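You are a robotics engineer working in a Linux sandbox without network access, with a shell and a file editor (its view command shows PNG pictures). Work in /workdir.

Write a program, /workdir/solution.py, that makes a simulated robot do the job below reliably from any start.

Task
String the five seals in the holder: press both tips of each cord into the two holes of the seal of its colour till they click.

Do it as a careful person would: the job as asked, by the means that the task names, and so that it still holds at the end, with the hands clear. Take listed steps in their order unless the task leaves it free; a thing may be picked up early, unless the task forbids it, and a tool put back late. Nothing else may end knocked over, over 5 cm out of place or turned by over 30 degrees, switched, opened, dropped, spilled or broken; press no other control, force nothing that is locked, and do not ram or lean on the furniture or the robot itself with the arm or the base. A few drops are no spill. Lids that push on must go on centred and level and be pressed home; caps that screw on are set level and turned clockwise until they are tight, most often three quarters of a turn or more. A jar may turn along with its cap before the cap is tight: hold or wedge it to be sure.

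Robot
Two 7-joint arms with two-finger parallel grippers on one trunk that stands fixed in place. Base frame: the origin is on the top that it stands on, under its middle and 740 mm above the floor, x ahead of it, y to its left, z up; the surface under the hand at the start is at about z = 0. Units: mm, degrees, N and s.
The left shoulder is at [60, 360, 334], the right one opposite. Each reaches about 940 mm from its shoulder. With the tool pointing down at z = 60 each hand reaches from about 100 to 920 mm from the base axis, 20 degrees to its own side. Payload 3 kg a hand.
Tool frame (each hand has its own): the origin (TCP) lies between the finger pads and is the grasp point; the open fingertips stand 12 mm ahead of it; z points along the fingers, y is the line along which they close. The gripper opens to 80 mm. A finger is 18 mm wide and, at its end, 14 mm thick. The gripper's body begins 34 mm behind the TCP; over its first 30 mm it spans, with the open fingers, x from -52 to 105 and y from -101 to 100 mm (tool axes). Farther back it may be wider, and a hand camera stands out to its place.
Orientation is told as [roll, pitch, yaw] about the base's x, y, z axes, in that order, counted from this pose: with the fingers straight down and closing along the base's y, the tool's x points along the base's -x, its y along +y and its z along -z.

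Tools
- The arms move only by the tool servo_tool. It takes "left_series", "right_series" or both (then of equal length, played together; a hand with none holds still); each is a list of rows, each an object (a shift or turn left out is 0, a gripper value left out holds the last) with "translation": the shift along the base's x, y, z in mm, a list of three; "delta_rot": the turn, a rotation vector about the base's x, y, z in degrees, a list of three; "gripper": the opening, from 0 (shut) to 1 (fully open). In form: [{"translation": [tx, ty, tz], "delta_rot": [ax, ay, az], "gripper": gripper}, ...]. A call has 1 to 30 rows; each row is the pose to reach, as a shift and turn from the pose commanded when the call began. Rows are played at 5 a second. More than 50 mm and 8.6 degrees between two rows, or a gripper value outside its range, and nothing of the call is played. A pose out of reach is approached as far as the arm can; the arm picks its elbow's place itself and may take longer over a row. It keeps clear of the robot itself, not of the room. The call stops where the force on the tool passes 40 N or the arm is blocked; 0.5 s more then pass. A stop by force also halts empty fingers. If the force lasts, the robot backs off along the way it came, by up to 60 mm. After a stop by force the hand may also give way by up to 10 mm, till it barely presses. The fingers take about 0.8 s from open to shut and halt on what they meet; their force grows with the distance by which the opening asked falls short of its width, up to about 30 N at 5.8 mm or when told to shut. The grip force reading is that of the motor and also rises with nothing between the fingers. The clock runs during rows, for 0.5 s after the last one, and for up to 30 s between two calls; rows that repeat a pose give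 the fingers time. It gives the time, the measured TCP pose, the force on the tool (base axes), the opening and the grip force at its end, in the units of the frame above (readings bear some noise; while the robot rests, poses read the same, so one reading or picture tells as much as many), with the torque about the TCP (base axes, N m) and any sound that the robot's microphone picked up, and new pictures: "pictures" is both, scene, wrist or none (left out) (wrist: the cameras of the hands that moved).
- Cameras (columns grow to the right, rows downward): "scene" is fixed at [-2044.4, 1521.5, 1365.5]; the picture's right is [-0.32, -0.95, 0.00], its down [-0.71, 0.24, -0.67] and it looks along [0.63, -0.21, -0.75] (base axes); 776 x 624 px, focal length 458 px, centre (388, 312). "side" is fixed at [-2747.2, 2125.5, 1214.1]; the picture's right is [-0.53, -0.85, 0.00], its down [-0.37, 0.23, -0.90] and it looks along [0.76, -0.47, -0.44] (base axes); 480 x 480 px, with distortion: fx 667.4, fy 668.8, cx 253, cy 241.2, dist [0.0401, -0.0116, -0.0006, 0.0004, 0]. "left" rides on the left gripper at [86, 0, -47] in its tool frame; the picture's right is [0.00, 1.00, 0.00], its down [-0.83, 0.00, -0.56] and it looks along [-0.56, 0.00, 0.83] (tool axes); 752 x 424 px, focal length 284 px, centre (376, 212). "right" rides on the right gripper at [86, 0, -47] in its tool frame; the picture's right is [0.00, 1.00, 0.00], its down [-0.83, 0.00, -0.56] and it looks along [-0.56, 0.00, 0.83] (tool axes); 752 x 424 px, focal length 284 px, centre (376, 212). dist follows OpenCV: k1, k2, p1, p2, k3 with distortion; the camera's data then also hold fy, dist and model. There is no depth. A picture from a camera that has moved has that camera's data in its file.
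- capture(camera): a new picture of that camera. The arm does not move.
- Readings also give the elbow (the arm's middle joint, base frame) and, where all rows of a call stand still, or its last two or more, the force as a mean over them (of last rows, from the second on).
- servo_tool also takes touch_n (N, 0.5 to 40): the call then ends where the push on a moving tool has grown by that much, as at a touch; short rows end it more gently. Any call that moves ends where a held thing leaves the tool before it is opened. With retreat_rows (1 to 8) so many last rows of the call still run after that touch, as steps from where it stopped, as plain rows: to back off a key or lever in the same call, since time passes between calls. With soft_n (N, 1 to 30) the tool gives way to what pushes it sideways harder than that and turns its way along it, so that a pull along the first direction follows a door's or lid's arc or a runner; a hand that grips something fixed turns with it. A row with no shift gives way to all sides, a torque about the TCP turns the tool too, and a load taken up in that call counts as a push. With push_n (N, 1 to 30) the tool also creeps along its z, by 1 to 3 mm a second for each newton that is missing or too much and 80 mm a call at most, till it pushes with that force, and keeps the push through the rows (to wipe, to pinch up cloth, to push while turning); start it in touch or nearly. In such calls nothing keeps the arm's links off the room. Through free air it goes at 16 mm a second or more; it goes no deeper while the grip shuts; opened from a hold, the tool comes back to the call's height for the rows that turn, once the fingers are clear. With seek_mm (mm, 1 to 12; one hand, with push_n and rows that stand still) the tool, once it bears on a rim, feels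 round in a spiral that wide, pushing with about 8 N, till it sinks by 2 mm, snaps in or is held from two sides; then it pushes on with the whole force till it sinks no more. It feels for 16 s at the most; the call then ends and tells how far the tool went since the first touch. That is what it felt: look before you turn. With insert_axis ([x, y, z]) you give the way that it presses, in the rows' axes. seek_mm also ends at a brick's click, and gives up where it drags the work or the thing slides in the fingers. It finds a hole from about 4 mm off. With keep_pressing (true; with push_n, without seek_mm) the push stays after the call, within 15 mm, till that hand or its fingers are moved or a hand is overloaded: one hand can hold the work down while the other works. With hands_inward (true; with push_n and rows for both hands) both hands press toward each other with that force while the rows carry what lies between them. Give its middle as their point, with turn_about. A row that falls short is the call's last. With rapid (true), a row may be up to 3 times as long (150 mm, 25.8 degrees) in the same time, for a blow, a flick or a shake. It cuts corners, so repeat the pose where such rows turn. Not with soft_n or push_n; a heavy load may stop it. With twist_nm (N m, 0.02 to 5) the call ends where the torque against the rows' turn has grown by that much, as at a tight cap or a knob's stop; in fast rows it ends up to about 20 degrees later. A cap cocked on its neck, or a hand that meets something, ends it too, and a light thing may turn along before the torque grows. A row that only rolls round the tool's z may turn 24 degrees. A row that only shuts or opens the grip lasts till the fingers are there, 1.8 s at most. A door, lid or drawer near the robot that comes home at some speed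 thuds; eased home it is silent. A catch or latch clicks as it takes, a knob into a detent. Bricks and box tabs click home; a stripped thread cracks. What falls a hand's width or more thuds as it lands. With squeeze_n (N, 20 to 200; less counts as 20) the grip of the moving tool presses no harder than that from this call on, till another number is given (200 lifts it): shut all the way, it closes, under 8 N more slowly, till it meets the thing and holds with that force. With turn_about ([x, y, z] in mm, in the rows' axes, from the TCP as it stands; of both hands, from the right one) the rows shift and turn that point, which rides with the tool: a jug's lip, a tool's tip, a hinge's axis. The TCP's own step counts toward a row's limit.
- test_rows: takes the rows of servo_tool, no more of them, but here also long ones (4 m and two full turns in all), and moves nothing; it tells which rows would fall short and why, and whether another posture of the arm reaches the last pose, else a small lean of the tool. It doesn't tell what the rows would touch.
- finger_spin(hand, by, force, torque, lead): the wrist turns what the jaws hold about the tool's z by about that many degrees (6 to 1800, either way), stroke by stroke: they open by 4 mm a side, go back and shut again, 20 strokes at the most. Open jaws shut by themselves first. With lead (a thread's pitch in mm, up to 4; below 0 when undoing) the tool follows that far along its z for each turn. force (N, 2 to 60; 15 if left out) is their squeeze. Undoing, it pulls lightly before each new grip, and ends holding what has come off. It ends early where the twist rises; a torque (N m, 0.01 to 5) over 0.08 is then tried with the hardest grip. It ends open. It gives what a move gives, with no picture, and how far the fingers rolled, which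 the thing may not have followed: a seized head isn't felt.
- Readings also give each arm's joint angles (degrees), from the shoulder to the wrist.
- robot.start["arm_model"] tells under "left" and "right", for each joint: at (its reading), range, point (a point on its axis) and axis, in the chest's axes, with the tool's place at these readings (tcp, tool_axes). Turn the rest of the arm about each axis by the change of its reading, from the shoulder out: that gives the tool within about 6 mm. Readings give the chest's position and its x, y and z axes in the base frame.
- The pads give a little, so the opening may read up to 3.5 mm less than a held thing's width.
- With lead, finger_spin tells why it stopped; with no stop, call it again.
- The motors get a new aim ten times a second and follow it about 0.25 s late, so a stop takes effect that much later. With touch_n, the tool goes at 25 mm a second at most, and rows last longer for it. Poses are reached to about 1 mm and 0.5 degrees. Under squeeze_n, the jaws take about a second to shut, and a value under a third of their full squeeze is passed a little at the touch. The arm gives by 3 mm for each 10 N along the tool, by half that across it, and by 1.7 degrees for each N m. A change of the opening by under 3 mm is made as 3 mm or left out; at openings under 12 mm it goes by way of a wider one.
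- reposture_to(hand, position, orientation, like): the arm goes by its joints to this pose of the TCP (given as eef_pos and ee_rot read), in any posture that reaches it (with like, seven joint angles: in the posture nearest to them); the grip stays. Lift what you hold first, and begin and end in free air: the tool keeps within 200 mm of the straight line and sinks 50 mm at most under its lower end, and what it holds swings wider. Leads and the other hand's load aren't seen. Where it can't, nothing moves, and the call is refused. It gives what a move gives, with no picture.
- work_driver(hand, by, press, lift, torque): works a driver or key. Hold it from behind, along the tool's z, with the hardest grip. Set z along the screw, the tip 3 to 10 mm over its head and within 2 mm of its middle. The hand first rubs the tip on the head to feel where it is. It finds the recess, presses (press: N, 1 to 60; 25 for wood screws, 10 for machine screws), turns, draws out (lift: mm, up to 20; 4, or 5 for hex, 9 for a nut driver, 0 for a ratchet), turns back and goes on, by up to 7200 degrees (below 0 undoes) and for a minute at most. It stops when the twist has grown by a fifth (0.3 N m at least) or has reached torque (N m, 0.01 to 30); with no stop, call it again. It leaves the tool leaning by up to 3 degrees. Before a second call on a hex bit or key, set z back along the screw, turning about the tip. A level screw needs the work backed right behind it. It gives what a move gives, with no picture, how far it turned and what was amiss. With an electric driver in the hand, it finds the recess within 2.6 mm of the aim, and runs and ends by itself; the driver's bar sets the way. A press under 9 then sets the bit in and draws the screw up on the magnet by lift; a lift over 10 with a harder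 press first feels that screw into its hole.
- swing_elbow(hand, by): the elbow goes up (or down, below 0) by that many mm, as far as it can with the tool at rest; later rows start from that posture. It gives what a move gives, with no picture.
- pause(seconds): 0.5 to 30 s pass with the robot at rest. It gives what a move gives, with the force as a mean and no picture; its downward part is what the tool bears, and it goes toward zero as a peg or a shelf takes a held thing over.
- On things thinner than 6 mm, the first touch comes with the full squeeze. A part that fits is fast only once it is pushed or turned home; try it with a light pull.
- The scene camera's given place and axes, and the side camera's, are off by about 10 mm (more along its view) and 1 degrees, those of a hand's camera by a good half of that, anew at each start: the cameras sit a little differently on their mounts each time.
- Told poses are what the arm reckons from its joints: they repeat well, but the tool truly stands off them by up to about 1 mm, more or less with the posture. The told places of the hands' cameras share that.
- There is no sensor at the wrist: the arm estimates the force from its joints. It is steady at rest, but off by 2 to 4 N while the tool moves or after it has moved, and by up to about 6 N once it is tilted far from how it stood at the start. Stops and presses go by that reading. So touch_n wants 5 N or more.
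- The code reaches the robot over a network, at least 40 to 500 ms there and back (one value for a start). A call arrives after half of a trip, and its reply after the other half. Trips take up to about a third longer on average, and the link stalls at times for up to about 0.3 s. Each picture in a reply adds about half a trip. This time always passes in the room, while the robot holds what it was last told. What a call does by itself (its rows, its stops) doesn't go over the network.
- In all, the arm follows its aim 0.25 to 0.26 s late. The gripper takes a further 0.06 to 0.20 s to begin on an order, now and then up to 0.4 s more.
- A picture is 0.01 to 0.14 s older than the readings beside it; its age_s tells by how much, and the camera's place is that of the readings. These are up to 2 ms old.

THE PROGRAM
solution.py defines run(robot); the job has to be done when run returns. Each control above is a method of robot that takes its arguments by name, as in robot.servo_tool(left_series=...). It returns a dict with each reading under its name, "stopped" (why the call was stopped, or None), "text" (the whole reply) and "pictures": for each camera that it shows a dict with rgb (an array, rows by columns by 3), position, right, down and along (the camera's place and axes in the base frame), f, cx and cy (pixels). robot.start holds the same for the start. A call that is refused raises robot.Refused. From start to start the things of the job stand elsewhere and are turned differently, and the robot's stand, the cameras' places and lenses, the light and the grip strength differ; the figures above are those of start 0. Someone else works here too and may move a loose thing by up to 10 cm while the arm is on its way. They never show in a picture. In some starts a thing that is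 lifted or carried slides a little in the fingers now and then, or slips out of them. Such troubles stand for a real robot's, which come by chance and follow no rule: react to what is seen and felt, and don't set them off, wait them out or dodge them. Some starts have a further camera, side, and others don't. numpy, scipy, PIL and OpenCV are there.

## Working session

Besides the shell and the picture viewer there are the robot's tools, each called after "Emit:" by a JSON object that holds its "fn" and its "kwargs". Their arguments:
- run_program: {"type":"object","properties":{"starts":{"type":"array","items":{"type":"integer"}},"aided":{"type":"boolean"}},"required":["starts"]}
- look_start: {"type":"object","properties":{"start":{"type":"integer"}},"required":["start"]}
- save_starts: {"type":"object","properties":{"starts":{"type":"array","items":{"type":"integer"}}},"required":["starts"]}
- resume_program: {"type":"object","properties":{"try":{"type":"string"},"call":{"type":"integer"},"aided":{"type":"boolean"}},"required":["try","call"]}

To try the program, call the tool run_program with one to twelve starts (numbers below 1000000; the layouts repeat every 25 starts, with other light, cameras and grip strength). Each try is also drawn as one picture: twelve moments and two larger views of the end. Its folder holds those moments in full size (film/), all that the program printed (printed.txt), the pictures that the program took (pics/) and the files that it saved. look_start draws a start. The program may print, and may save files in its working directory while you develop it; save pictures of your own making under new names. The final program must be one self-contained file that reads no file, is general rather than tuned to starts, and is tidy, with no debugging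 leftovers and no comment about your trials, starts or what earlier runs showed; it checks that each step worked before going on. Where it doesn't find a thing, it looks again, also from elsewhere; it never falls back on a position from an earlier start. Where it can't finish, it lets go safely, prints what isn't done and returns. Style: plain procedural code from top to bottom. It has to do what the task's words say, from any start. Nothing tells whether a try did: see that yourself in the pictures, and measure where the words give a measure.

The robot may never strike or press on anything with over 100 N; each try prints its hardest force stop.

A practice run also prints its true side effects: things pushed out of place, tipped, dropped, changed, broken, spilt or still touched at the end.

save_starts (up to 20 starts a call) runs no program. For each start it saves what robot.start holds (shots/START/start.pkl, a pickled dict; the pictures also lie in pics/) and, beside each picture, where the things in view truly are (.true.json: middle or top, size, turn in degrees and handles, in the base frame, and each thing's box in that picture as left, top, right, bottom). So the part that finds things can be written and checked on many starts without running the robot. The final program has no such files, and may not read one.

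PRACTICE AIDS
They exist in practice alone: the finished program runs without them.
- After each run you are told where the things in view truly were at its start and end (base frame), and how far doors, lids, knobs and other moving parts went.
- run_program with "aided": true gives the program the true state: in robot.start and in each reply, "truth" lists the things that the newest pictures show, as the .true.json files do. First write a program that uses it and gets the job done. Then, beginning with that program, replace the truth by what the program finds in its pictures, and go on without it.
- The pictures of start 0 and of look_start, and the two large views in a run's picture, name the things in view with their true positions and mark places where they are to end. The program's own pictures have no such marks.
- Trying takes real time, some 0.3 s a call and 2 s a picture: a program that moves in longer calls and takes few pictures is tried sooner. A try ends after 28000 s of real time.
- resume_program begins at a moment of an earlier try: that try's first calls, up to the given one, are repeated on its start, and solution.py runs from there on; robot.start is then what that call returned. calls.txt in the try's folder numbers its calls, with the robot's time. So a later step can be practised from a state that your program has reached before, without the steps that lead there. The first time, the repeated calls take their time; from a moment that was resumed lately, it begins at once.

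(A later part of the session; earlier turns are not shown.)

```bash
cd /workdir && cat src/70_act.py
```

```text
# ---------------------------------------------------------------- handling a tip

def near_views(job, plan):
    """A posture and a tool place near a plan's hover from which its tip is in plain sight, from two sides."""
    hand, tip, hover = plan.hand, plan.tip, plan.place + plan.lift
    turn, length, rise = np.mgrid[0:360:45, 0:76:25, 0:91:30].reshape(3, -1)
    shifts = length[:, None] * heading(azimuth_of(plan.axes[:, 1]) + turn) + rise[:, None] * UP
    q = shifted(hand, np.tile(plan.hover, (len(shifts), 1)), shifts)
    gap = np.minimum(clearances(hand, q, surroundings(job, hand), plan.opening).min(1), 2 * joint_room(q).min(1))
    shot = SimpleNamespace(**dict(vars(job.last_shot[hand]), place=hover, axes=plan.axes, opening=plan.opening))
    marks, eyes = tip.centre + np.outer([-14, -5, 5, 16], tip.way), camera_of(shot)[0] + shifts
    from_edges = cv2.distanceTransform(np.pad(in_sight(shot)[1:-1, 1:-1], 1), cv2.DIST_L2, 3)
    sight_lines = marks + (eyes[:, None] - marks) * np.linspace(0.05, 0.8, 25)[:, None, None, None]
    margin = np.minimum(sampled(shot, from_edges, marks - shifts[:, None]).min(1),
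                        3 * distance_to(job_solids(job) + mast_solids(), sight_lines).min((0, 2)))
    merit = 1.5 * np.minimum(gap, 14) + 1.5 * np.clip(margin, 0, 16) - 1000 * ((gap < 5) | (margin < 2))
    sights, away = unit(eyes - tip.centre), np.linalg.norm(shifts, axis=1)
    spread = np.degrees(np.arccos(np.clip(sights @ sights.T, -1, 1)))
    merits = (merit - away / 16)[:, None] + merit - away / 8 + 1.5 * np.minimum(spread, 20) - 1000 * (spread < 12)
    if merits.max() < -500:
        raise Setback('there is no room to look at the tip')
    first, second = np.unravel_index(merits.argmax(), merits.shape)
    log('views', shifts[first], shifts[second], margin[[first, second]], round(spread[first, second]))  #D
    return q[first], hover + shifts[second]


def lift_force(job):
    return job.now[job.hand + '_wrist_force'][2]


def bear_down(job, force, floor, step=1.5):
    """Lowers the tool step by step toward a place, till it is there or meets a force, or till a click is heard.

    The arm also gives sideways under a load; each step makes up for that, as a tip that leans would jam."""
    for _ in range(25):
        place = pose(job, job.hand)[0]
        if job.clicked or lift_force(job) > force or place[2] < floor[2]:
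            break
        reply = play(job, job.hand, [{'translation': [*np.clip(floor - place, -0.9, 0.9)[:2], -step]}])
        job.trace = getattr(job, 'trace', '') + ' %.1f:%.0f' % (pose(job, job.hand)[0][2] - floor[2], lift_force(job))  #D
        job.drift = 'd%s f%s' % ((pose(job, job.hand)[0] - floor)[:2], np.round(job.now[job.hand + '_wrist_force'][:2]))  #D
        if reply['stopped']:
            break


def shut_on(job, plan, bare):
    """Sets the fingers down on both sides of a tip and shuts them; job.held then tells how it sits in them."""
    hand, tip, for_pressing = plan.hand, plan.tip, plan.grip is PRESS_GRIP
    glide_freely(job, hand, plan.place + 14 * UP, plan.axes)
    glide(job, hand, plan.place + (2.5 if for_pressing else 0.8) * UP, plan.axes, stride=2, touch_n=8)
    if for_pressing or bare:
        job.clicked = False
        bear_down(job, lift_force(job) + 3, plan.place - 1.8 * UP, 1.0)
    high = pose(job, hand)[0][2] - plan.place[2]
    under_tip = tip.centre[2] - finger_points(*pose(job, hand), 0)[:, 2].min()
    if high > 2.0 and (for_pressing or under_tip < 0.5):
        log('high', high, vars(job).pop('trace', ''))  #D
        raise Setback('something lies under the fingers')
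    set_fingers(job, hand, 0)
    log('gripped', '%.1f' % high, pose(job, hand)[0] - plan.place, job.now[hand + '_opening'], vars(job).pop('trace', ''))  #D
    if not bare and not BARREL_RADIUS < job.now[hand + '_opening'] < 2 * BARREL_RADIUS + 3:
        raise Setback(f'the fingers missed the {tip.colour} tip')
    place, axes = pose(job, hand)
    felt_bench = for_pressing and tip.centre[2] < 2 * BARREL_RADIUS
    job.held = in_hand(tip, place - felt_bench * min(high, 1.2) * UP, axes)
    job.held.grip, job.held.bare = plan.grip, bare


def check_grip(job):
    if job.now[job.hand + '_opening'] < BARREL_RADIUS and not job.held.bare:
        raise Setback(f'the {job.held.colour} tip slipped out of the fingers')


def measure(job, step):
    """Where the thing to be taken lies exactly: seen with the hand held as for the grip, or else from other sides."""
    hand, tip = step.pick.hand, step.pick.tip
    locate = locate_stretch if step.bare else locate_tip
    try:
        first, second = near_views(job, step.pick)
        travel(job, hand, first)
        shots = [look(job, hand)]
        glide_freely(job, hand, second, step.pick.axes)
        return locate(job, shots + [look(job, hand)], tip)
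    except Setback:
        log('other views')  #D
        outward = azimuth_of((tip.centre - job.holder) @ job.back * job.back)
        shots = (look_from(job, hand, tip.centre, outward + turn, 0, 200) for turn in (35, -35, 90, -90))
        shots = list(islice(filter(None, shots), 2))
        if len(shots) < 2:
            raise
        return locate(job, shots, tip)


def pick_up(job, step):
    """Measures a tip from near by, grips it and lifts it."""
    plan = step.pick
    hand = plan.hand
    take_turn(job, hand)
    if abs(job.now[hand + '_opening'] - plan.opening) > 3:
        set_fingers(job, hand, plan.opening)
    tip = measure(job, step)
    plan.tip.centre, plan.tip.way = tip.centre, tip.way
    plan = plan_grip(job, hand, tip, plan.grip, 2) or (step.spots and plan_moving(job, [tip], step.spots, [hand]))
    if not plan:
        raise Setback(f'the {tip.colour} tip cannot be taken as it lies')
    if abs(job.now[hand + '_opening'] - plan.opening) > 3:
        set_fingers(job, hand, plan.opening)
    turn = np.linalg.norm(rotvec(plan.axes @ pose(job, hand)[1].T))
    if turn < 15 and np.abs(plan.hover - joints(job, hand)).max() < 45 and can_glide(job, hand, plan.place + plan.lift, plan.axes):
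        glide_freely(job, hand, plan.place + plan.lift, plan.axes)
    else:
        travel(job, hand, plan.hover)
    shut_on(job, plan, step.bare)
    glide_freely(job, hand, plan.place + plan.lift)
    check_grip(job)


def corners_by_seal(job):
    """A way on which the wrist turns before the seal, where the cord is slack and hangs clear of the bench."""
    ahead = 65 if job.filled[job.held.colour] else 90
    return np.tile(job.holes[job.held.colour].mean(0) - ahead * job.back + 85 * UP, (2, 1))


def corners_aloft(job, start, end, height):
    """A way on which the whole cord is lifted off what it lies on, and comes down slantwise where there is room."""
    others = {colour: 1 for colour in COLOURS if colour != job.held.colour}

    def crowding(place):
        cords = ink_under(job, place, 0, np.arange(-40.0, 41), np.arange(-40.0, 41), others)
        return cords + 0.5 * np.linalg.norm(place - start) + 10 * max(abs(place[1]) - 190, 0)

    middle = end + ((job.holder - end) @ job.back - 135) * job.back
    landing = min((middle + side * 125 * job.along for side in (1, -1)), key=crowding)
    return np.array([start, landing]) * [1, 1, 0] + height * UP


def carry(job, goal, corners):
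    travel(job, job.hand, goal, corners)
    check_grip(job)


def lay_down(job, spots, whole=False, draped=False):
    """Lays the held tip on the first of some spots that it can reach, without pulling at the cord's other end."""
    hand, held = job.hand, job.held
    plan = next((way for way in (plan_laying(job, hand, held, held.grip, spot) for spot in spots) if way), None)
    if not plan:
        raise Setback(f'there is no place to lay the {held.colour} tip')
    log('lay', plan.spot.centre, round(azimuth_of(plan.spot.way)), round(plan.spot.cost, 1), whole, draped)  #D
    job.laid[held.colour].append(plan.spot.centre)
    start, end = pose(job, hand)[0], plan.place + plan.lift
    corners = (start + np.outer(ROUTE_SHARES[1:3], end - start)) * [1, 1, 0] + CARRY_HEIGHT * UP
    if job.filled[held.colour]:
        if draped or np.abs(plan.hover - joints(job, hand)).max() > 60:
            corners = corners_by_seal(job)
        if draped:
            corners[0] = (start + 2 * job.holes[held.colour].mean(0)) / 3
            corners[:, 2] = 215
    elif draped or whole:
        corners = corners_aloft(job, start, end, CORD_LENGTH + (120 if draped else 35))
    carry(job, plan.hover, corners)
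    if not held.bare:
        glide_freely(job, hand, plan.place + 0.25 * plan.lift, plan.axes)
    glide(job, hand, plan.place, stride=2, touch_n=7)
    set_fingers(job, hand, max(NARROW, job.now[hand + '_opening'] + 8))
    job.held = None
    glide(job, hand, pose(job, hand)[0] + 14 * UP)
    set_fingers(job, hand, WIDE)
    glide_freely(job, hand, end)


def enter_hole(job, plan):
    """Feels for a hole with the held tip's pin, and presses the tip in till it clicks or the grip gives."""
    hand, held = job.hand, job.held
    pin, forward = plan.axes @ (held.centre + TIP_END * held.way), np.cross(plan.axes[:, 1], UP)
    job.clicked = False
    for ahead in PROBES:
        glide_freely(job, hand, job.holes[held.colour][plan.hole] - pin + ahead * forward + 4 * UP, plan.axes, stride=6)
        follow_seal(job, look(job, hand), held.colour)
        mouth = job.holes[held.colour][plan.hole] - pin + ahead * forward
        log('above', ahead, 0, job.holes[held.colour][plan.hole], truth(job, SimpleNamespace(colour=held.colour, centre=pose(job, hand)[0] + pin + 14.5 * UP)))  #D
        unloaded = min(lift_force(job), 4)
        glide(job, hand, mouth + 1.5 * UP)
        bear_down(job, unloaded + 11, mouth - 4 * UP)
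        log('probe', '%.0f' % unloaded, vars(job).pop('trace', ''))  #D
        if mouth[2] - pose(job, hand)[0][2] > 2.2:
            bear_down(job, unloaded + 28, np.append(pose(job, hand)[0][:2], mouth[2] - PIN_DEPTH - 1.5))
            log('pushed', job.clicked, job.drift, vars(job).pop('trace', ''))  #D
        if job.clicked or mouth[2] - pose(job, hand)[0][2] > 3.3:
            play(job, hand, [{'translation': [0, 0, rise]} for rise in (-1, -1, 2)])
            job.holes[held.colour] += ahead * forward
            return
        play(job, hand, [{'translation': [0, 0, 6 + 0.25 * lift_force(job)]}])
    glide(job, hand, plan.place + plan.lift)
    raise Setback(f'the {held.colour} tip did not find its hole')


def press_tail(job, hole):
    """Drives home a tip that stands half way in its hole: the fingers, upright and shut round the cord, bear on it."""
    hand = job.hand
    facing = pose(job, hand)[1]
    for lean, swing in product((0, -10, -20, -30, -45), (0, 12, -12)):
        axes = leaning(azimuth_of(facing[:, 0]) + swing, lean)
        home = hole + (TIP_SHOULDER - TIP_TAIL) * UP - axes @ [min(-lean / 6, 7.5), 0, 12]
        if fingers_fit(job, home, axes, NARROW) and can_glide(job, hand, home + 5 * UP, axes):
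            glide(job, hand, home + 10 * UP, axes)
            glide(job, hand, home + 8.5 * UP, axes)
            if np.linalg.norm(pose(job, hand)[0] - home - 8.5 * UP) < 1.8:
                break
    else:
        return
    set_fingers(job, hand, 2 * CORD_RADIUS + 1.4)
    unloaded = min(lift_force(job), 4)
    bear_down(job, unloaded + 5, home - 4 * UP)
    play(job, hand, [{'translation': [0, 0, 2]}])
    set_fingers(job, hand, 0)
    look(job, hand)  #D
    log('tail', lean, swing, pose(job, hand)[0] - home, vars(job).pop('trace', ''), truth(job, SimpleNamespace(colour=job.colour, centre=hole + 5.5 * UP)), job.now[hand + '_opening'])  #D
    bear_down(job, unloaded + 30, home - 4 * UP)
    look(job, hand)  #D
    log('tailed', job.clicked, job.drift, vars(job).pop('trace', ''), truth(job, SimpleNamespace(colour=job.colour, centre=hole + 5.5 * UP)), job.now[hand + '_opening'])  #D
    play(job, hand, [{'translation': [0, 0, np.clip(0.2 * lift_force(job), 0.5, 5)]}])
    set_fingers(job, hand, NARROW)


def draw_back(job):
    """Draws the fingers out from under the cord of a standing tip before they rise: a tug would unseat the tip."""
    hand = job.hand
    axes = pose(job, hand)[1]
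    away = -axes[:, 2] * [1, 1, 0]
    for choices in ([(45, 12), (35, 20), (17, 22)], [(35, 30), (20, 30), (0, 30)], [(10, 50), (0, 35), (0, 15)]):
        places = [pose(job, hand)[0] + back * away + rise * UP for back, rise in choices]
        glide(job, hand, next((place for place in places if can_glide(job, hand, place, axes)), places[-1]), stride=8)
        watch(job, 'back%d' % choices[0][1])  #D


def finish_press(job, colour, k):
    for _ in range(2):
        if not job.clicked:
            press_tail(job, job.holes[colour][k])
    if not job.clicked:
        job.unheard.add(colour)
    draw_back(job)


def press_home(job):
    """Presses the held tip into its seal till it clicks, and lets go of it."""
    hand, held = job.hand, job.held
    check_held(job, [look(job, hand)])
    plan = plan_press(job, hand, held)
    if not plan:
        raise Setback(f'the {held.colour} seal is out of reach')
    log('press', plan.hole, round(azimuth_of(plan.axes[:, 0])), round(plan.merit))  #D
    job.colour = held.colour  #D
    carry(job, plan.hover, corners_by_seal(job))
    shots = [look(job, hand)]
    glide_freely(job, hand, plan.place + 34 * UP, plan.axes)
    shots.append(look(job, hand))
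    check_held(job, shots)
    enter_hole(job, plan)
    watch(job, 'pushed')  #D
    set_fingers(job, hand, NARROW)
    watch(job, 'opened')  #D
    job.held = None
    job.filled[held.colour].append(plan.hole)
    job.seen_home.discard(held.colour)
    finish_press(job, held.colour, plan.hole)


def press_again(job, colour, k):
    """Comes down on a tip that stands out of its hole, and drives it home."""
    hole = job.holes[colour][k]
    job.colour = colour  #D
    plans = [reach(job, hand, hole + 42 * UP, leaning(azimuth_of(side * job.along) + swing, 0), NARROW, PRESS_LIFT)
             for swing, side, hand in product((0, 25, -25), (1, -1), HANDS)]
    plan = max(filter(None, plans), default=None,
               key=lambda plan: plan.merit + 8 * (plan.hand == job.hand) - 15 * abs(plan.axes[:, 0] @ job.back))
    if not plan:
        raise Setback(f'the {colour} seal is out of reach')
    take_turn(job, plan.hand)
    set_fingers(job, plan.hand, NARROW)
    travel(job, plan.hand, plan.hover)
    glide(job, plan.hand, plan.place, plan.axes, stride=5, touch_n=12)
    job.clicked = False
    finish_press(job, colour, k)


def recover(job):
    """Lays down what the hand still holds, opens it and takes it off the bench."""
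    hand = job.hand
    if job.held and job.now[hand + '_opening'] > 2 * CORD_RADIUS:
        try:
            lay_down(job, islice(resting_spots(job, job.held.colour, HANDS, None), 20))
        except Setback:
            glide(job, hand, pose(job, hand)[0] - 15 * UP, stride=3, touch_n=6)
    job.held = None
    set_fingers(job, hand, max(NARROW, job.now[hand + '_opening'] + 4))
    place = pose(job, hand)[0]
    if place[2] < 50:
        glide(job, hand, np.append(place[:2], 58))
    set_fingers(job, hand, NARROW)
```

```bash
cd /workdir && cat src/50_survey.py
```

```text
# ---------------------------------------------------------------- finding the things

def look_from(job, hand, target, azimuth, lean, distance):
    """A shot of a target from about the given side, or None where the arm cannot get there."""
    for less_lean, farther in ((0, 0), (8, 20), (16, 50)):
        place, axes = view_pose(target, azimuth, lean - less_lean, distance + farther)
        q = best_posture(hand, place, axes, surroundings(job, hand), job.now[hand + '_opening'], joints(job, hand))
        if q is not None:
            try:
                travel(job, hand, q)
                return look(job, hand)
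            except Setback as setback:
                log('view failed', setback)  #D
                continue
    return None


def park(job, hand):
    if np.linalg.norm(pose(job, hand)[0] - tool_pose(hand, PARKED)[0]) > 20:
        travel(job, hand, PARKED)


def take_turn(job, hand):
    """The arms work one at a time, as the room between them is small."""
    park(job, OTHER[hand])
    job.hand = hand


def place_holder(job):
    """Sets the holder's line and solids from the seals found so far."""
    middles = np.array(sorted((holes.mean(0) for holes in job.holes.values()), key=lambda middle: middle[1]))
    job.along = unit((middles[-1] - middles[0]) * [1, 1, 0])
    job.back = np.cross(job.along, UP)
    job.holder = (middles[0] + middles[-1]) / 2 * [1, 1, 0]
    job.frame = np.stack([job.back, job.along, UP], 1)
    unknown = max(2 * SEAL_PITCH - np.linalg.norm(middles[-1] - middles[0]) / 2, 0)
    length = HOLDER_HALF[1] + unknown
    pockets = [middles[0] + k * SEAL_PITCH * job.along for k in range(-4, 5)]
    job.things['holder'] = [box(job.holder + HOLDER_HALF[2] * UP, [HOLDER_HALF[0], length, HOLDER_HALF[2]], job.frame)]
    job.things['seals'] = [box(pocket - 12 * UP, [SEAL_HALF[0] + 1.5, SEAL_HALF[1] + 1.5, 12], job.frame)
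                           for pocket in pockets if abs((pocket - job.holder) @ job.along) < length]


def calibrate(job, hand):
    """Looks at the seals from several sides to learn where they are and how this hand's camera sits."""
    take_turn(job, hand)
    set_fingers(job, hand, NARROW)
    shots, sightings, target = [], [], np.append(MAP_MIDDLE, 0)
    for azimuth, lean, distance, beyond in CALIBRATION_VIEWS:
        shot = look_from(job, hand, target + [beyond, 0, 0], -SIDE[hand] * azimuth, lean, distance)
        seen = seals_in(shot, target, (50 if shots else 140, 380)) if shot else {}
        if len(seen) >= 2:
            shots.append(shot)
            sightings.append(seen)
            target = np.median([holes.mean(0) for holes in sightings[0].values()], 0) * [1, 0.5, 0.5]
        if len(shots) >= 4:
            holes, error = fit_mount(shots, sightings)
            log('mount', hand, job.mount[hand], np.sort(error)[[len(error) // 2, -1]], [len(s) for s in sightings])  #D
            if np.percentile(error, 80) < 1.5:
                job.holes.update(holes)
                place_holder(job)
                return shots
    raise Setback('the seals were not found')


def place_chart(job, shots):
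    chart = find_chart(shots, job.holder[0] + HOLDER_HALF[0])
    log('chart', chart)  #D
    if chart:
        job.things['chart'] = chart_solids(chart[0] - 6 * heading(chart[1]), chart[1], CHART_WIDTH / 2 + 8)
        job.board = job.things['chart'][:1]


def screens(job):
    """Boxes round the bright or coloured things that could be mistaken for cords."""
    feet = [box(shoulder(hand) * [1, 1, 0] + [-40, 0, 15], [112, 92, 15]) for hand in HANDS]
    standing = [box(job.holes[colour][k] + 10 * UP, [5, 5, 11]) for colour in job.holes for k in job.filled[colour]]
    return job.things['seals'] + job.board + feet + standing


def tips_in(job, shot, colours, grid):
    ink = ink_maps(shot, grid, screens(job))
    found = {colour: tips_on(ink, grid, colour) for colour in colours}
    for tip in sum(found.values(), []):
        tip.eye = camera_of(shot)[0]
    return found, ink


def onto_holder(job, tip):
    """Moves a tip up along its line of sight where the holder hides the bench."""
    raised = tip.centre + (tip.eye - tip.centre) * 2 * HOLDER_HALF[2] / (tip.eye[2] - tip.centre[2])
    if distance_to(job.things['holder'], raised) < BARREL_RADIUS + 2:
        tip.centre = raised
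    return tip


def check_seals(job, shot):
    """Adds the seals that were hidden so far, and notes the holes that are seen although they should be filled."""
    for colour, holes in seals_in(shot, job.holder, (40, 380)).items():
        job.holes.setdefault(colour, holes)
    spots = holes_in(shot, job.holder, (40, 380))
    job.gaping = [(colour, k) for colour, holes in job.holes.items() for k in job.filled[colour]
                  if any(np.linalg.norm(spot - holes[k]) < 4.5 for spot in spots)]


def survey(job, colours):
    """Maps the cords and their loose tips from above, and from more sides while a tip of some colours is missing."""
    job.tips = {colour: [] for colour in COLOURS}
    for number, (ahead, aside, azimuth, lean, distance) in enumerate(SURVEY_VIEWS):
        target = np.array([job.holder[0] + ahead, aside, 0])
        shot = look_from(job, job.hand, target, -SIDE[job.hand] * azimuth, lean, distance)
        if shot is None:
            continue
        if number == 0:
            check_seals(job, shot)
        found, ink = tips_in(job, shot, COLOURS, job.grid)
        if number == 0 or job.ink is None:
            job.ink = ink
        if number == 0: log('open', ' '.join(''.join('oX.-'[(k in job.filled[c]) + 2 * (not any(np.linalg.norm(p - job.holes[c][k]) < 4 for p in holes_in(shot, job.holes[c][k], (10, 10))))] for k in (0, 1)) for c in job.holes))  #D
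        for colour, tips in job.tips.items():
            for tip in found[colour]:
                is_new = all(np.linalg.norm(tip.centre - known.centre) > 7 + 12 * number for known in tips)
                if tip.score > 1.15 and is_new and len(tips) + len(job.filled[colour]) < 2:
                    tips.append(onto_holder(job, tip))
        if all(len(job.tips[colour]) + len(job.filled[colour]) == 2 for colour in colours):
            break
    log('survey', number, ' '.join(c[:2] + ''.join('(%d,%d,%d)' % (*t.centre[:2], azimuth_of(t.way)) for t in job.tips[c]) for c in colours))  #D


def can_rest_at(job, place):
    return -4 < place[2] < (70 if abs((place - job.holder) @ job.back) < 45 else 15)


def locate_stretch(job, shots, stretch):
    """Finds a stretch of cord again in two near shots; they agree on it only where it lies on the bench."""
    grid = level_grid(stretch.centre, (35, 35), 2 * CORD_RADIUS, 1)
    first, second = (ink_maps(shot, grid, screens(job)) for shot in shots)
    ink = {name: np.minimum(first[name], cv2.dilate(second[name], np.ones((3, 3)))) for name in first}
    found = min(stretches_on(ink, grid, stretch.colour), key=lambda near: np.linalg.norm(near.centre - stretch.centre), default=None)
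    if not found:
        raise Setback(f'the {stretch.colour} cord does not lie where it was seen')
    found.way *= np.copysign(1, found.way @ stretch.way)
    return found


def locate_tip(job, shots, tip):
    """Measures a tip in two near shots."""
    grid = level_grid(tip.centre, (70, 70), tip.centre[2], 1)
    first, second = (tips_in(job, shot, [tip.colour], grid)[0][tip.colour] for shot in shots)
    pairs = []
    for a in first:
        for b in second:
            centre, miss = crossing(a.eye, b.eye, a.centre, b.centre)
            astray = np.linalg.norm(np.cross(centre - tip.centre, unit(tip.centre - tip.eye)))
            if miss < 5 and astray < 20 and can_rest_at(job, centre) and a.way @ b.way > 0.3 and a.score + b.score > 2:
                pairs.append(SimpleNamespace(colour=tip.colour, centre=centre, way=unit(a.way + b.way)))
    if not pairs:
        raise Setback(f'the {tip.colour} tip is not where it was seen')
    found = fit_tip(shots, min(pairs, key=lambda pair: np.linalg.norm(pair.centre - tip.centre)))
    log('fit', found.centre, round(azimuth_of(found.way)), round(np.degrees(np.arcsin(found.way[2]))), truth(job, found))  #D
    if not can_rest_at(job, found.centre):
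        raise Setback(f'the {tip.colour} tip does not show clearly')
    if abs(found.way[2] + 0.02) < 0.09:
        found.way = unit(found.way * [1, 1, 0])
    above_bench = lowest_of(found.centre, found.way)
    if above_bench < 2.5:
        sight = found.centre - np.mean([camera_of(shot)[0] for shot in shots], 0)
        found.centre = found.centre - sight * above_bench / sight[2]
    return found


def check_held(job, shots):
    """Finds the pin of the held tip in some shots, and follows it where it has slid in the fingers."""
    held = job.held
    (along, aside), brass = slide_in(shots, held)
    held.centre = held.centre + along * held.way + [0, aside, 0]
    log('held', along, aside, 'brass %.2f' % brass, truth(job, SimpleNamespace(colour=held.colour, centre=shots[-1].place + shots[-1].axes @ held.centre)))  #D
    if brass < 0.6:
        raise Setback(f'the {held.colour} tip sits badly in the fingers')


def follow_seal(job, shot, colour):
    """Follows a seal, which has play in its pocket, by the edges of its two ends in a level shot."""
    step, middle = 0.2, job.holes[colour].mean(0)
    across, level = across_view(shot, middle), job.frame[:, :2]
    end = level @ (np.sign(across @ level) * (SEAL_HALF - SEAL_ROUNDING)) + SEAL_ROUNDING * across
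    shifts = np.arange(-5.6, 5.7, step)
    score = -0.05 * np.abs(shifts)
    for side in (1, -1):
        points = middle + side * end - np.outer(np.arange(3, 20), UP) + shifts[:, None, None] * across
        view = cv2.GaussianBlur(np.log(sampled(shot, shot.rgb, points) + 0.15), (0, 0), 1.5)
        score += np.sqrt(np.linalg.norm(np.gradient(view, step, axis=0), axis=-1)).mean(1)
    job.holes[colour] = job.holes[colour] + shifts[score.argmax()] * across
    log('holes', middle, '%.1f' % shifts[score.argmax()], truth(job, colour))  #D


def low_views(job, colour):
    """The ways to look at a seal from a little above its top, each with a second place to look from; the best first."""
    middle, plans = job.holes[colour].mean(0), []
    for distance, lean, hand in product((145, 125), (-62, -48), HANDS):
        for behind, swing in product((1, -1), (-42, -22, 0, 22, 42)):
            azimuth = azimuth_of(behind * job.back) + swing
            axes = leaning(azimuth, lean)
            place = middle + distance * direction(azimuth, 10) - axes @ CAMERA_PLACE
            plan = reach(job, hand, place, axes, NARROW, PICK_LIFT, 8)
            if plan:
                plan.merit += distance / 3 - lean / 3 + 12 * (hand == job.hand) + job.dice.uniform(0, 6)
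                plans.append(plan)
    return sorted(plans, key=lambda plan: -plan.merit)


def proud_tips(job, colour):
    """By how much the tips in a seal stand out of their holes, for those that are not home; None if it cannot be seen."""
    for plan in low_views(job, colour)[:4]:
        try:
            take_turn(job, plan.hand)
            set_fingers(job, plan.hand, 0)
            travel(job, plan.hand, plan.hover)
            glide_freely(job, plan.hand, plan.place, plan.axes)
            shots = [look(job, plan.hand)]
            beside = (plan.place + aside * plan.axes[:, 1] for aside in (25, -25))
            for place in islice((place for place in beside if can_glide(job, plan.hand, place, plan.axes)), 1):
                glide(job, plan.hand, place)
                shots.append(look(job, plan.hand))
            glide(job, plan.hand, plan.place + plan.lift)
        except Setback as setback:
            log('view failed', setback)  #D
            continue
        gaps = {k: bare_pin(shots, job.holes[colour][k], colour) for k in job.filled[colour]}
        log('gaps', colour, plan.hand, round(azimuth_of(plan.axes[:, 0])), round(plan.place[2]), len(shots), [(gap, truth(job, SimpleNamespace(colour=colour, centre=job.holes[colour][k] + 5.5 * UP))[5:-18]) for k, gap in gaps.items()])  #D
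        return {k: gap for k, gap in gaps.items() if gap > 1.4}
    return None
```

```bash
cd /workdir && cat src/60_plan.py; cat dev/wrap.py dev/off.py dev/seat.py dev/exp5.py
```

```text
# ---------------------------------------------------------------- planning a step

def finger_points(place, axes, opening):
    outline = [(0, 12), (7, 12), (14, 12), (0, 4), (7, 4), (15, 4), (0, -5), (8, -5), (16, -5), (10, -14), (26, -16)]
    points = [(x, side * (opening / 2 + y), z) for x in (-9, -4.5, 0, 4.5, 9) for side in (1, -1) for y, z in outline]
    return place + np.array(points) @ axes.T


def fingers_fit(job, place, axes, opening):
    return distance_to(job_solids(job) + mast_solids(), finger_points(place, axes, opening)).min() > 1.5


def ink_under(job, middle, azimuth, along, across, weights):
    """The area of cord in a rectangle of the bench, with a weight for each colour."""
    points = middle + along[:, None, None] * heading(azimuth) + across[None, :, None] * heading(azimuth + 90)
    cells = np.float32(points - job.grid[0, 0])
    return sum(weight * cv2.remap(job.ink[colour], cells[..., 1], cells[..., 0], cv2.INTER_LINEAR).sum()
               for colour, weight in weights.items())


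def grip_pose(tip, grip):
    """The tool pose that puts the fingers' lowest edge under the point of a tip that a grip is at."""
    axes = leaning(azimuth_of(tip.way) + grip.flip + grip.skew, grip.lean)
    edge = tip.centre + grip.at * tip.way - (BARREL_RADIUS + 1.5) * UP
    if edge[2] > 20:
        edge[2] = max(edge[2], lowest_of(tip.centre, tip.way) + 2)
    elif edge[2] < (0.4 if grip is PRESS_GRIP else 10):
        edge[2] = 0.4
    return edge - axes @ [-9 * np.sign(grip.lean), 0, 12], axes


def in_hand(tip, place, axes):
    """A tip's place and direction in the tool's axes, once the fingers have shut on it."""
    return SimpleNamespace(colour=tip.colour, centre=(tip.centre - place) @ axes * [1, 0, 1], way=unit(tip.way @ axes * [1, 0, 1]))


def grip_clutter(job, tip, grip):
    """How much the cords and tips that lie near a tip are in the way of a grip."""
    place, axes = grip_pose(tip, grip)
    beside = np.arange(7 + abs(grip.skew) / 5, grip.opening / 2 + 15)
    along = np.arange(-5.0, 6) if grip.lean > 30 else np.arange(-9.0, 10)
    middle, azimuth = tip.centre + grip.at * tip.way, azimuth_of(tip.way) + grip.skew
    cords = (ink_under(job, middle, azimuth, along, np.append(beside, -beside), dict.fromkeys(COLOURS, 1))
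             + ink_under(job, middle, azimuth, along[along < 5], np.arange(1 - beside[0], beside[0]),
                         {colour: 0.6 for colour in COLOURS if colour != tip.colour}))
    others = [rod(other.centre - 10 * other.way, other.centre + 11 * other.way, BARREL_RADIUS)
              for tips in job.tips.values() for other in tips
              if other.colour != tip.colour or np.linalg.norm(other.centre - tip.centre) > 7]
    return cords / len(along) + 12 * (distance_to(others, finger_points(place, axes, grip.opening)).min() < 1)


def plan_grip(job, hand, tip, grip, least_gap=4.0):
    place, axes = grip_pose(tip, grip)
    plan = fingers_fit(job, place, axes, grip.opening) and reach(job, hand, place, axes, grip.opening, PICK_LIFT, least_gap)
    if not plan:
        return None
    plan.tip, plan.grip = tip, grip
    return plan


def press_options(job, hand, held, hole):
    """The ways to press a held tip into a hole, from behind the holder or from before it.

    The camera is on the side of the hole that is filled last, so that the fingers stay clear of the first tip."""
    holes = job.holes[held.colour]
    camera_side = 1 if bool(job.filled[held.colour]) == (hole == 1) else -1
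    beside = holes.mean(0) + camera_side * SEAL_PITCH * job.along
    crowded = any(job.filled[colour] and np.linalg.norm(pair.mean(0) - beside) < 30 for colour, pair in job.holes.items())
    lean = -np.degrees(np.arctan2(held.way[0], held.way[2]))
    for behind in (1, -1):
        for swing in (40, 48, 56, 33, 63):
            axes = leaning(azimuth_of(behind * job.back) + behind * camera_side * swing, lean)
            place = holes[hole] - axes @ (held.centre + TIP_END * held.way) - PIN_DEPTH * UP
            plan = reach(job, hand, place, axes, NARROW, PRESS_LIFT)
            if plan:
                plan.merit += 2 * behind - abs(swing - 44) / 4 - crowded * swing / 5 - abs(plan.hover[4] - 50) / 30
                plan.hole = hole
                yield plan


def leaves_room(job, held, hole):
    """Whether the other hole of a seal can still be reached once this one is filled."""
    job.filled[held.colour].append(hole)
    reachable = any(next(press_options(job, hand, held, 1 - hole), None) for hand in HANDS)
    job.filled[held.colour].pop()
    return reachable


def plan_press(job, hand, held):
    filled = job.filled[held.colour]
    holes = [1 - filled[0]] if filled else [hole for hole in (0, 1) if leaves_room(job, held, hole)]
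    return max((plan for hole in holes for plan in press_options(job, hand, held, hole)), key=lambda plan: plan.merit, default=None)


def pressing_hands(job, colour):
    """The hands that can press the next tip of a colour home, the better one first."""
    tip = SimpleNamespace(colour=colour, centre=BARREL_RADIUS * UP, way=heading(0))
    held = in_hand(tip, *grip_pose(tip, PRESS_GRIP))
    plans = [plan for plan in (plan_press(job, hand, held) for hand in HANDS) if plan]
    return [plan.hand for plan in sorted(plans, key=lambda plan: -plan.merit - 8 * (plan.hand == job.hand))]


def misses_at(job, tip, grip):
    """How often a tip could not be taken where it lies; tries with a like grip count double."""
    return sum(1 + (tried.flip == grip.flip and abs(tried.lean - grip.lean) + abs(tried.skew - grip.skew) < 30)
               for place, tried in job.missed if np.linalg.norm(tip.centre - place) < 9)


def plan_stringing(job, tip, hands, most_clutter):
    """A grip from which a tip can go straight into its seal, or None."""
    if abs(tip.way[2]) > 0.4 or grip_clutter(job, tip, PRESS_GRIP) + misses_at(job, tip, PRESS_GRIP) > most_clutter:
        return None
    return next((plan for plan in (plan_grip(job, hand, tip, PRESS_GRIP) for hand in hands) if plan), None)


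def span_to_seal(job, tip):
    return np.linalg.norm((tip.centre + TIP_TAIL * tip.way - job.holes[tip.colour].mean(0))[:2])


def resting_spots(job, colour, hands, mate):
    """Free places before a seal where a tip of its colour can lie to be taken for pressing, the best first."""
    weights = {other: 0.4 if other == colour else 1 for other in COLOURS}
    seal = job.holes[colour].mean(0) * [1, 1, 0]
    spots = []
    for ahead, aside, turn in np.mgrid[-165:-124:13, -110:111:10, -50:51:25].reshape(3, -1).T:
        azimuth = azimuth_of(-job.back) + turn
        spot = SimpleNamespace(colour=colour, centre=seal + job.frame @ [ahead, aside, BARREL_RADIUS], way=heading(azimuth))
        apart = np.linalg.norm(spot.centre - mate.centre) if mate else 60
        if span_to_seal(job, spot) < SLACK_SPAN - 10 and 40 < apart < 130:
            cords = ink_under(job, spot.centre, azimuth, np.arange(-20.0, 17), np.arange(-25.0, 26), weights)
            tried = sum(np.linalg.norm(spot.centre - earlier) < 25 for earlier in job.laid[colour])
            spot.cost = cords / 12 + abs(ahead + 145) / 25 + abs(aside) / 80 + abs(turn) / 40 + max(apart - 60, 0) / 30 + 2 * tried
            spots.append(spot)
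    for spot in sorted(spots, key=lambda spot: spot.cost):
        turned_spots = [SimpleNamespace(colour=colour, centre=spot.centre, way=rot([0, 0, a]) @ spot.way) for a in (-10, 10)]
        if any(all(plan_grip(job, hand, tip, PRESS_GRIP, 6) for tip in turned_spots) for hand in hands):
            yield spot


def plan_laying(job, hand, held, grip, spot):
    """How to lay a held tip on a spot, coming in pin first so that the cord trails behind it."""
    axes = leaning(azimuth_of(spot.way) + grip.flip, grip.lean)
    place = spot.centre - axes @ held.centre
    lowest = min(finger_points(place, axes, NARROW)[:, 2].min() - 0.6, lowest_of(spot.centre, axes @ held.way))
    for behind in (35, 0):
        plan = reach(job, hand, place - lowest * UP, axes, NARROW, PICK_LIFT - behind * spot.way)
        if plan:
            plan.spot = spot
            return plan
    return None


def plan_moving(job, tips, spots, hands):
    """The best grip to carry one of some tips to one of some spots, or None."""
    options = [(grip_clutter(job, tip, grip) + abs(grip.skew) / 8 + abs(grip.lean) / 30 + 3 * (hand != job.hand)
                + 4 * misses_at(job, tip, grip) + job.dice.uniform(0, 1 + 2 * job.setbacks[tip.colour]), hand, tip, grip)
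               for tip in tips for grip in CARRY_GRIPS for hand in hands]
    best = None
    for cost, hand, tip, grip in sorted(options, key=lambda option: option[0]):
        if best and cost > best.cost:
            break
        plan = plan_grip(job, hand, tip, grip)
        if plan:
            held = in_hand(tip, plan.place, plan.axes)
            laying = next((way for way in (plan_laying(job, hand, held, grip, spot) for spot in spots) if way), None)
            if laying:
                plan.cost = (cost + laying.spot.cost - spots[0].cost + max(35 - plan.merit, 0) / 5
                             + np.abs(laying.hover - plan.hover).max() / 100)
                if not best or plan.cost < best.cost:
                    best = plan
    return best


def lies_over_holder(job, colour):
    """Whether a cord reaches over the holder, other than to its own seal."""
    behind = any((tip.centre - job.holder) @ job.back > -HOLDER_HALF[0] for tip in job.tips[colour])
    over = ink_under(job, job.holder, azimuth_of(job.back), np.arange(-18.0, 40), np.arange(-195.0, 195), {colour: 1})
    return behind or (not job.filled[colour] and over > 80)


def handles_on_cord(job, colour):
    """Stretches to take a cord by where its tips cannot be taken: near a tip if one is seen, and facing it."""
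    stretches = stretches_on(job.ink, job.grid, colour)
    for stretch in stretches:
        toward = min((tip.centre - stretch.centre for tip in job.tips[colour]), key=np.linalg.norm, default=-35 * job.back)
        stretch.way *= np.copysign(1, stretch.way @ toward)
        stretch.score -= abs(np.linalg.norm(toward) - 35) / 40 + misses_at(job, stretch, PRESS_GRIP) + job.dice.uniform(0, 0.5)
    return sorted(stretches, key=lambda stretch: -stretch.score)[:14]


def nearer_seal(job, spot):
    """A spot for a stretch of a cord whose one end is fast: less of the cord lies between there and the seal."""
    toward = unit((job.holes[spot.colour].mean(0) - spot.centre) * [1, 1, 0])
    return SimpleNamespace(colour=spot.colour, centre=spot.centre + 60 * toward, way=-toward, cost=spot.cost)


def plan_step(job, colour):
    """What to do next with a cord: press a tip home, or first lay one where that can be done."""
    hands = pressing_hands(job, colour)
    tips = sorted(job.tips[colour], key=lambda tip: -span_to_seal(job, tip))
    moves = len(job.laid[colour])
    missing = 2 - len(tips) - len(job.filled[colour])
    direct = [plan_stringing(job, tip, hands, 1 + 0.7 * max(moves - 2, 0)) for tip in tips]
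    ready = [tip for tip, plan in zip(tips, direct) if plan and span_to_seal(job, tip) < SLACK_SPAN]
    for tip, plan in zip(tips, direct):
        if plan and (any(other is not tip for other in ready) or job.filled[colour] or moves >= 5):
            return SimpleNamespace(pick=plan, spots=None, bare=False, trouble=0, cost=15 * missing)
    ways = [(0, mate, [tip for tip in tips if tip is not mate], False) for mate in ready[:len(tips) - 1]]
    ways += [(6 * len(ways), None, tips, False), (12, None, handles_on_cord(job, colour), True)]
    draped, best = lies_over_holder(job, colour), None
    for penalty, mate, handles, bare in ways:
        if best and best.trouble < penalty + 2:
            break
        spots = [nearer_seal(job, spot) if bare and job.filled[colour] else spot
                 for spot in islice(resting_spots(job, colour, hands, mate), 14)]
        plan = plan_moving(job, handles, spots, HANDS)
        if plan and (not best or plan.cost + penalty < best.trouble):
            whole = not mate and bool(bare or ready or missing or np.linalg.norm(spots[0].centre - plan.tip.centre) > 120)
            best = SimpleNamespace(pick=plan, spots=spots, bare=bare, whole=whole, draped=draped, trouble=plan.cost + penalty)
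            best.cost = best.trouble + spots[0].cost + spots[-1].cost + 15 * missing - 50 * draped
    return best or next((SimpleNamespace(pick=plan, spots=None, bare=False, trouble=30, cost=30) for plan in direct if plan), None)




# ---- practice only
import pickle as _pk, time as _time, builtins as _b
np.set_printoptions(precision=1, suppress=True, linewidth=250, legacy='1.25')
_S = SimpleNamespace(job=None, n=0, truth=[], f=None, calls=0)
def log(*a):
    if _S.f is None: _S.f = open('log.txt', 'w')
    _b.print('%4d c%d' % (_S.job.now['time_s'], _S.calls), *a, file=_S.f, flush=True)
def print(*a):
    log('PRINT', *a)
    if not a[0].startswith('Trying'): _b.print(*a)
def truth(job, x):
    if isinstance(x, str):
        return [t['centre'] for t in _S.truth if t['name'] == x + ' seal']
    T = [t for t in _S.truth if t['name'] == x.colour + ' cord tip']
    if not T: return ''
    t = min(T, key=lambda t: np.linalg.norm(t['centre'] - x.centre))
    return 'T-me %s yaw %s tilt %s' % (t['centre'] - x.centre, t.get('yaw'), t.get('tilt'))
class _R:
    def __init__(s, r): s.r = r; s.start = r.start; s.Refused = r.Refused
    def __getattr__(s, name):
        def call(**k):
            try: out = getattr(s.r, name)(**k)
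            except s.Refused as e:
                log('REFUSED', name, str(e)[:30], k.get('hand'), joints(_S.job, k.get('hand', 'left')).round().tolist(), np.round(k.get('like', [])).tolist()); raise
            s_ = out.get('stopped'); _S.calls += 1
            if 'truth' in out: _S.truth = out['truth']
            if s_ and 'as much as was asked' not in s_: log('STOPPED', name, s_[:90])
            for key in out:
                if 'out of reach' in key: log('SHORT', str(out[key])[:150])
            if out.get('heard'): log('HEARD', out['heard'])
            if 'heard' not in out and any(w in out.get('text', '') for w in ('snap', 'pop', 'thud')): log('TEXTHEARD', out['text'][-200:])
            return out
        return call
_new_job, _look, _survey = new_job, look, survey
def new_job(robot):
    _S.job = _new_job(_R(robot)); return _S.job
def look(job, hand):
    shot = _look(job, hand)
    _pk.dump(dict({k: v for k, v in vars(shot).items() if k != 'rgb'}, truth=_S.truth, hand=hand, q=joints(job, hand), held=job.held), open('shot%03d.pkl' % _S.calls, 'wb'))
    return shot
def watch(job, what):
    if len(job.filled[job.colour]) + (what in ('pushed', 'opened')) < 2: return
    stale = [t['centre'] for t in _S.truth if t['name'] == job.colour + ' cord tip']
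    look(job, job.hand)
    tips = [t['centre'] for t in _S.truth if t['name'] in (job.colour + ' cord tip', job.colour + ' seal', job.colour + ' cord')]
    log('watch', what, 'PROUD' * any(t[2] > 62 for t in _S.truth and [t['centre'] for t in _S.truth if t['name'] == job.colour + ' cord tip']), tips, stale)
def _save(job, name):
    d = {k: v for k, v in vars(job).items() if k not in ('robot', 'grid', 'ink', 'last_shot')}
    d['now'] = {k: v for k, v in job.now.items() if k not in ('pictures', 'text', 'arm_model')}
    _pk.dump(d, open(name + '%03d.pkl' % _S.calls, 'wb'))
def survey(job, colours):
    _save(job, 'job')
    return _survey(job, colours)
import sys, glob, pickle, re, os
sys.path.insert(0, '/workdir')
import numpy as np
src = ''.join(open(f).read() for f in sorted(glob.glob('/workdir/src/*.py')))
exec(compile(src, '/workdir/solution.py', 'exec'))
np.set_printoptions(precision=1, suppress=True, linewidth=200, legacy='1.25')
def log(*a): print(*a)
def truth(*a): return ''
def watch(*a): pass
num = lambda f: int(re.findall(r'\d+', os.path.basename(f))[0])
def rundir(run): return glob.glob('/workdir/runs/%s*' % run)[0]
def load_shot(run, c):
    d = rundir(run)
    shots = sorted(map(num, glob.glob(d + '/shot*.pkl')))
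    pics = sorted([f for f in glob.glob(d + '/pics/*.png') if num(f) > 0], key=num)
    k = int(np.argmin([abs(s - c) for s in shots]))
    s = pickle.load(open(d + '/shot%03d.pkl' % shots[k], 'rb'))
    rgb = cv2.imread(pics[k])[..., ::-1]
    shot = new_shot(dict(rgb=rgb, f=s['f'], cx=s['middle'][0] + .5, cy=s['middle'][1] + .5), s['place'], s['axes'], s['opening'], s['mount'])
    shot.truth, shot.hand, shot.raw, shot.q = s['truth'], s['hand'], rgb, s.get('q')
    return shot
def load_job(run, c):
    d = rundir(run)
    n = max(k for k in map(num, glob.glob(d + '/job*.pkl')) if k <= c)
    job = SimpleNamespace(**pickle.load(open(d + '/job%03d.pkl' % n, 'rb')))
    job.grid = level_grid(MAP_MIDDLE, MAP_HALF, BARREL_RADIUS, 1)
    m = min(k for k in map(num, glob.glob(d + '/shot*.pkl')) if k > n)
    shot = load_shot(run, m)
    job.barred = {h: [] for h in HANDS}; job.last_shot = dict.fromkeys(HANDS, shot); job.missed = [m for m in job.missed if len(m) == 2]
    found, job.ink = tips_in(job, shot, COLOURS, job.grid)
    job.tips = {c: [t for t in found[c] if t.score > 1.15][:2 - len(job.filled[c])] for c in COLOURS}
    return job
def worst(way, q):
    m = shortfalls(way, q, 0)
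    B = arm_balls(15); nb = len(B)
    for qq, r in zip(q, m):
        k = r.argmax()
        print(qq.round(), tool_pose(way.hand, qq)[0].round(), round(r[k], 1), B[k] if k < nb else 'joint %d' % (k - nb + 1) if k < nb + 7 else 'fence %d' % (k - nb - 7))
import pickle,glob,re,sys
# changes of seated tips and seals over a run
for d in sorted(glob.glob('/workdir/runs/%s*' % sys.argv[1])):
    fs=sorted(glob.glob(d+'/shot*.pkl'),key=lambda f:int(re.findall(r'shot(\d+)',f)[0]))
    st={}; out=[]
    for f in fs:
        s=pickle.load(open(f,'rb')); c=re.findall(r'shot(\d+)',f)[0]
        for t in s['truth']:
            if t['name'].endswith(' seal'):
                v=(round(t['centre'][2]),t.get('tilt')); o=st.get(t['name'],(31,0))
                if abs(v[0]-o[0])>=2 or abs(v[1]-o[1])>=3:
                    out.append('%s:%s z%d t%d'%(c,t['name'][:2],*v)); st[t['name']]=v
    print(d[-8:],'; '.join(out))

_bear, _play, _enter = bear_down, play, enter_hole
_S.fake = False; _S.faked = set()
def enter_hole(job, plan):
    on = int(abs(job.robot.start['pictures']['scene']['position'][0]) * 10) % 3 == 0
    c = job.held.colour; n = len(job.filled[c])
    _S.fake = on and c not in _S.faked and (job.dice.random() < (0.7 if n else 0.25) or (c == 'gold' and n == 1))
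    if _S.fake: _S.faked.add(c); log('PRINT FAKE', c, n)
    try: _enter(job, plan)
    finally: _S.fake = False
def bear_down(job, force, floor, step=1.5):
    if _S.fake and force > 22:
        job.clicked = True
        return
    return _bear(job, force, floor, step)
def play(job, hand, rows, **o):
    if _S.fake and len(rows) == 3 and rows[2].get('translation') == [0, 0, 2]: rows = rows[2:]
    return _play(job, hand, rows, **o)
```

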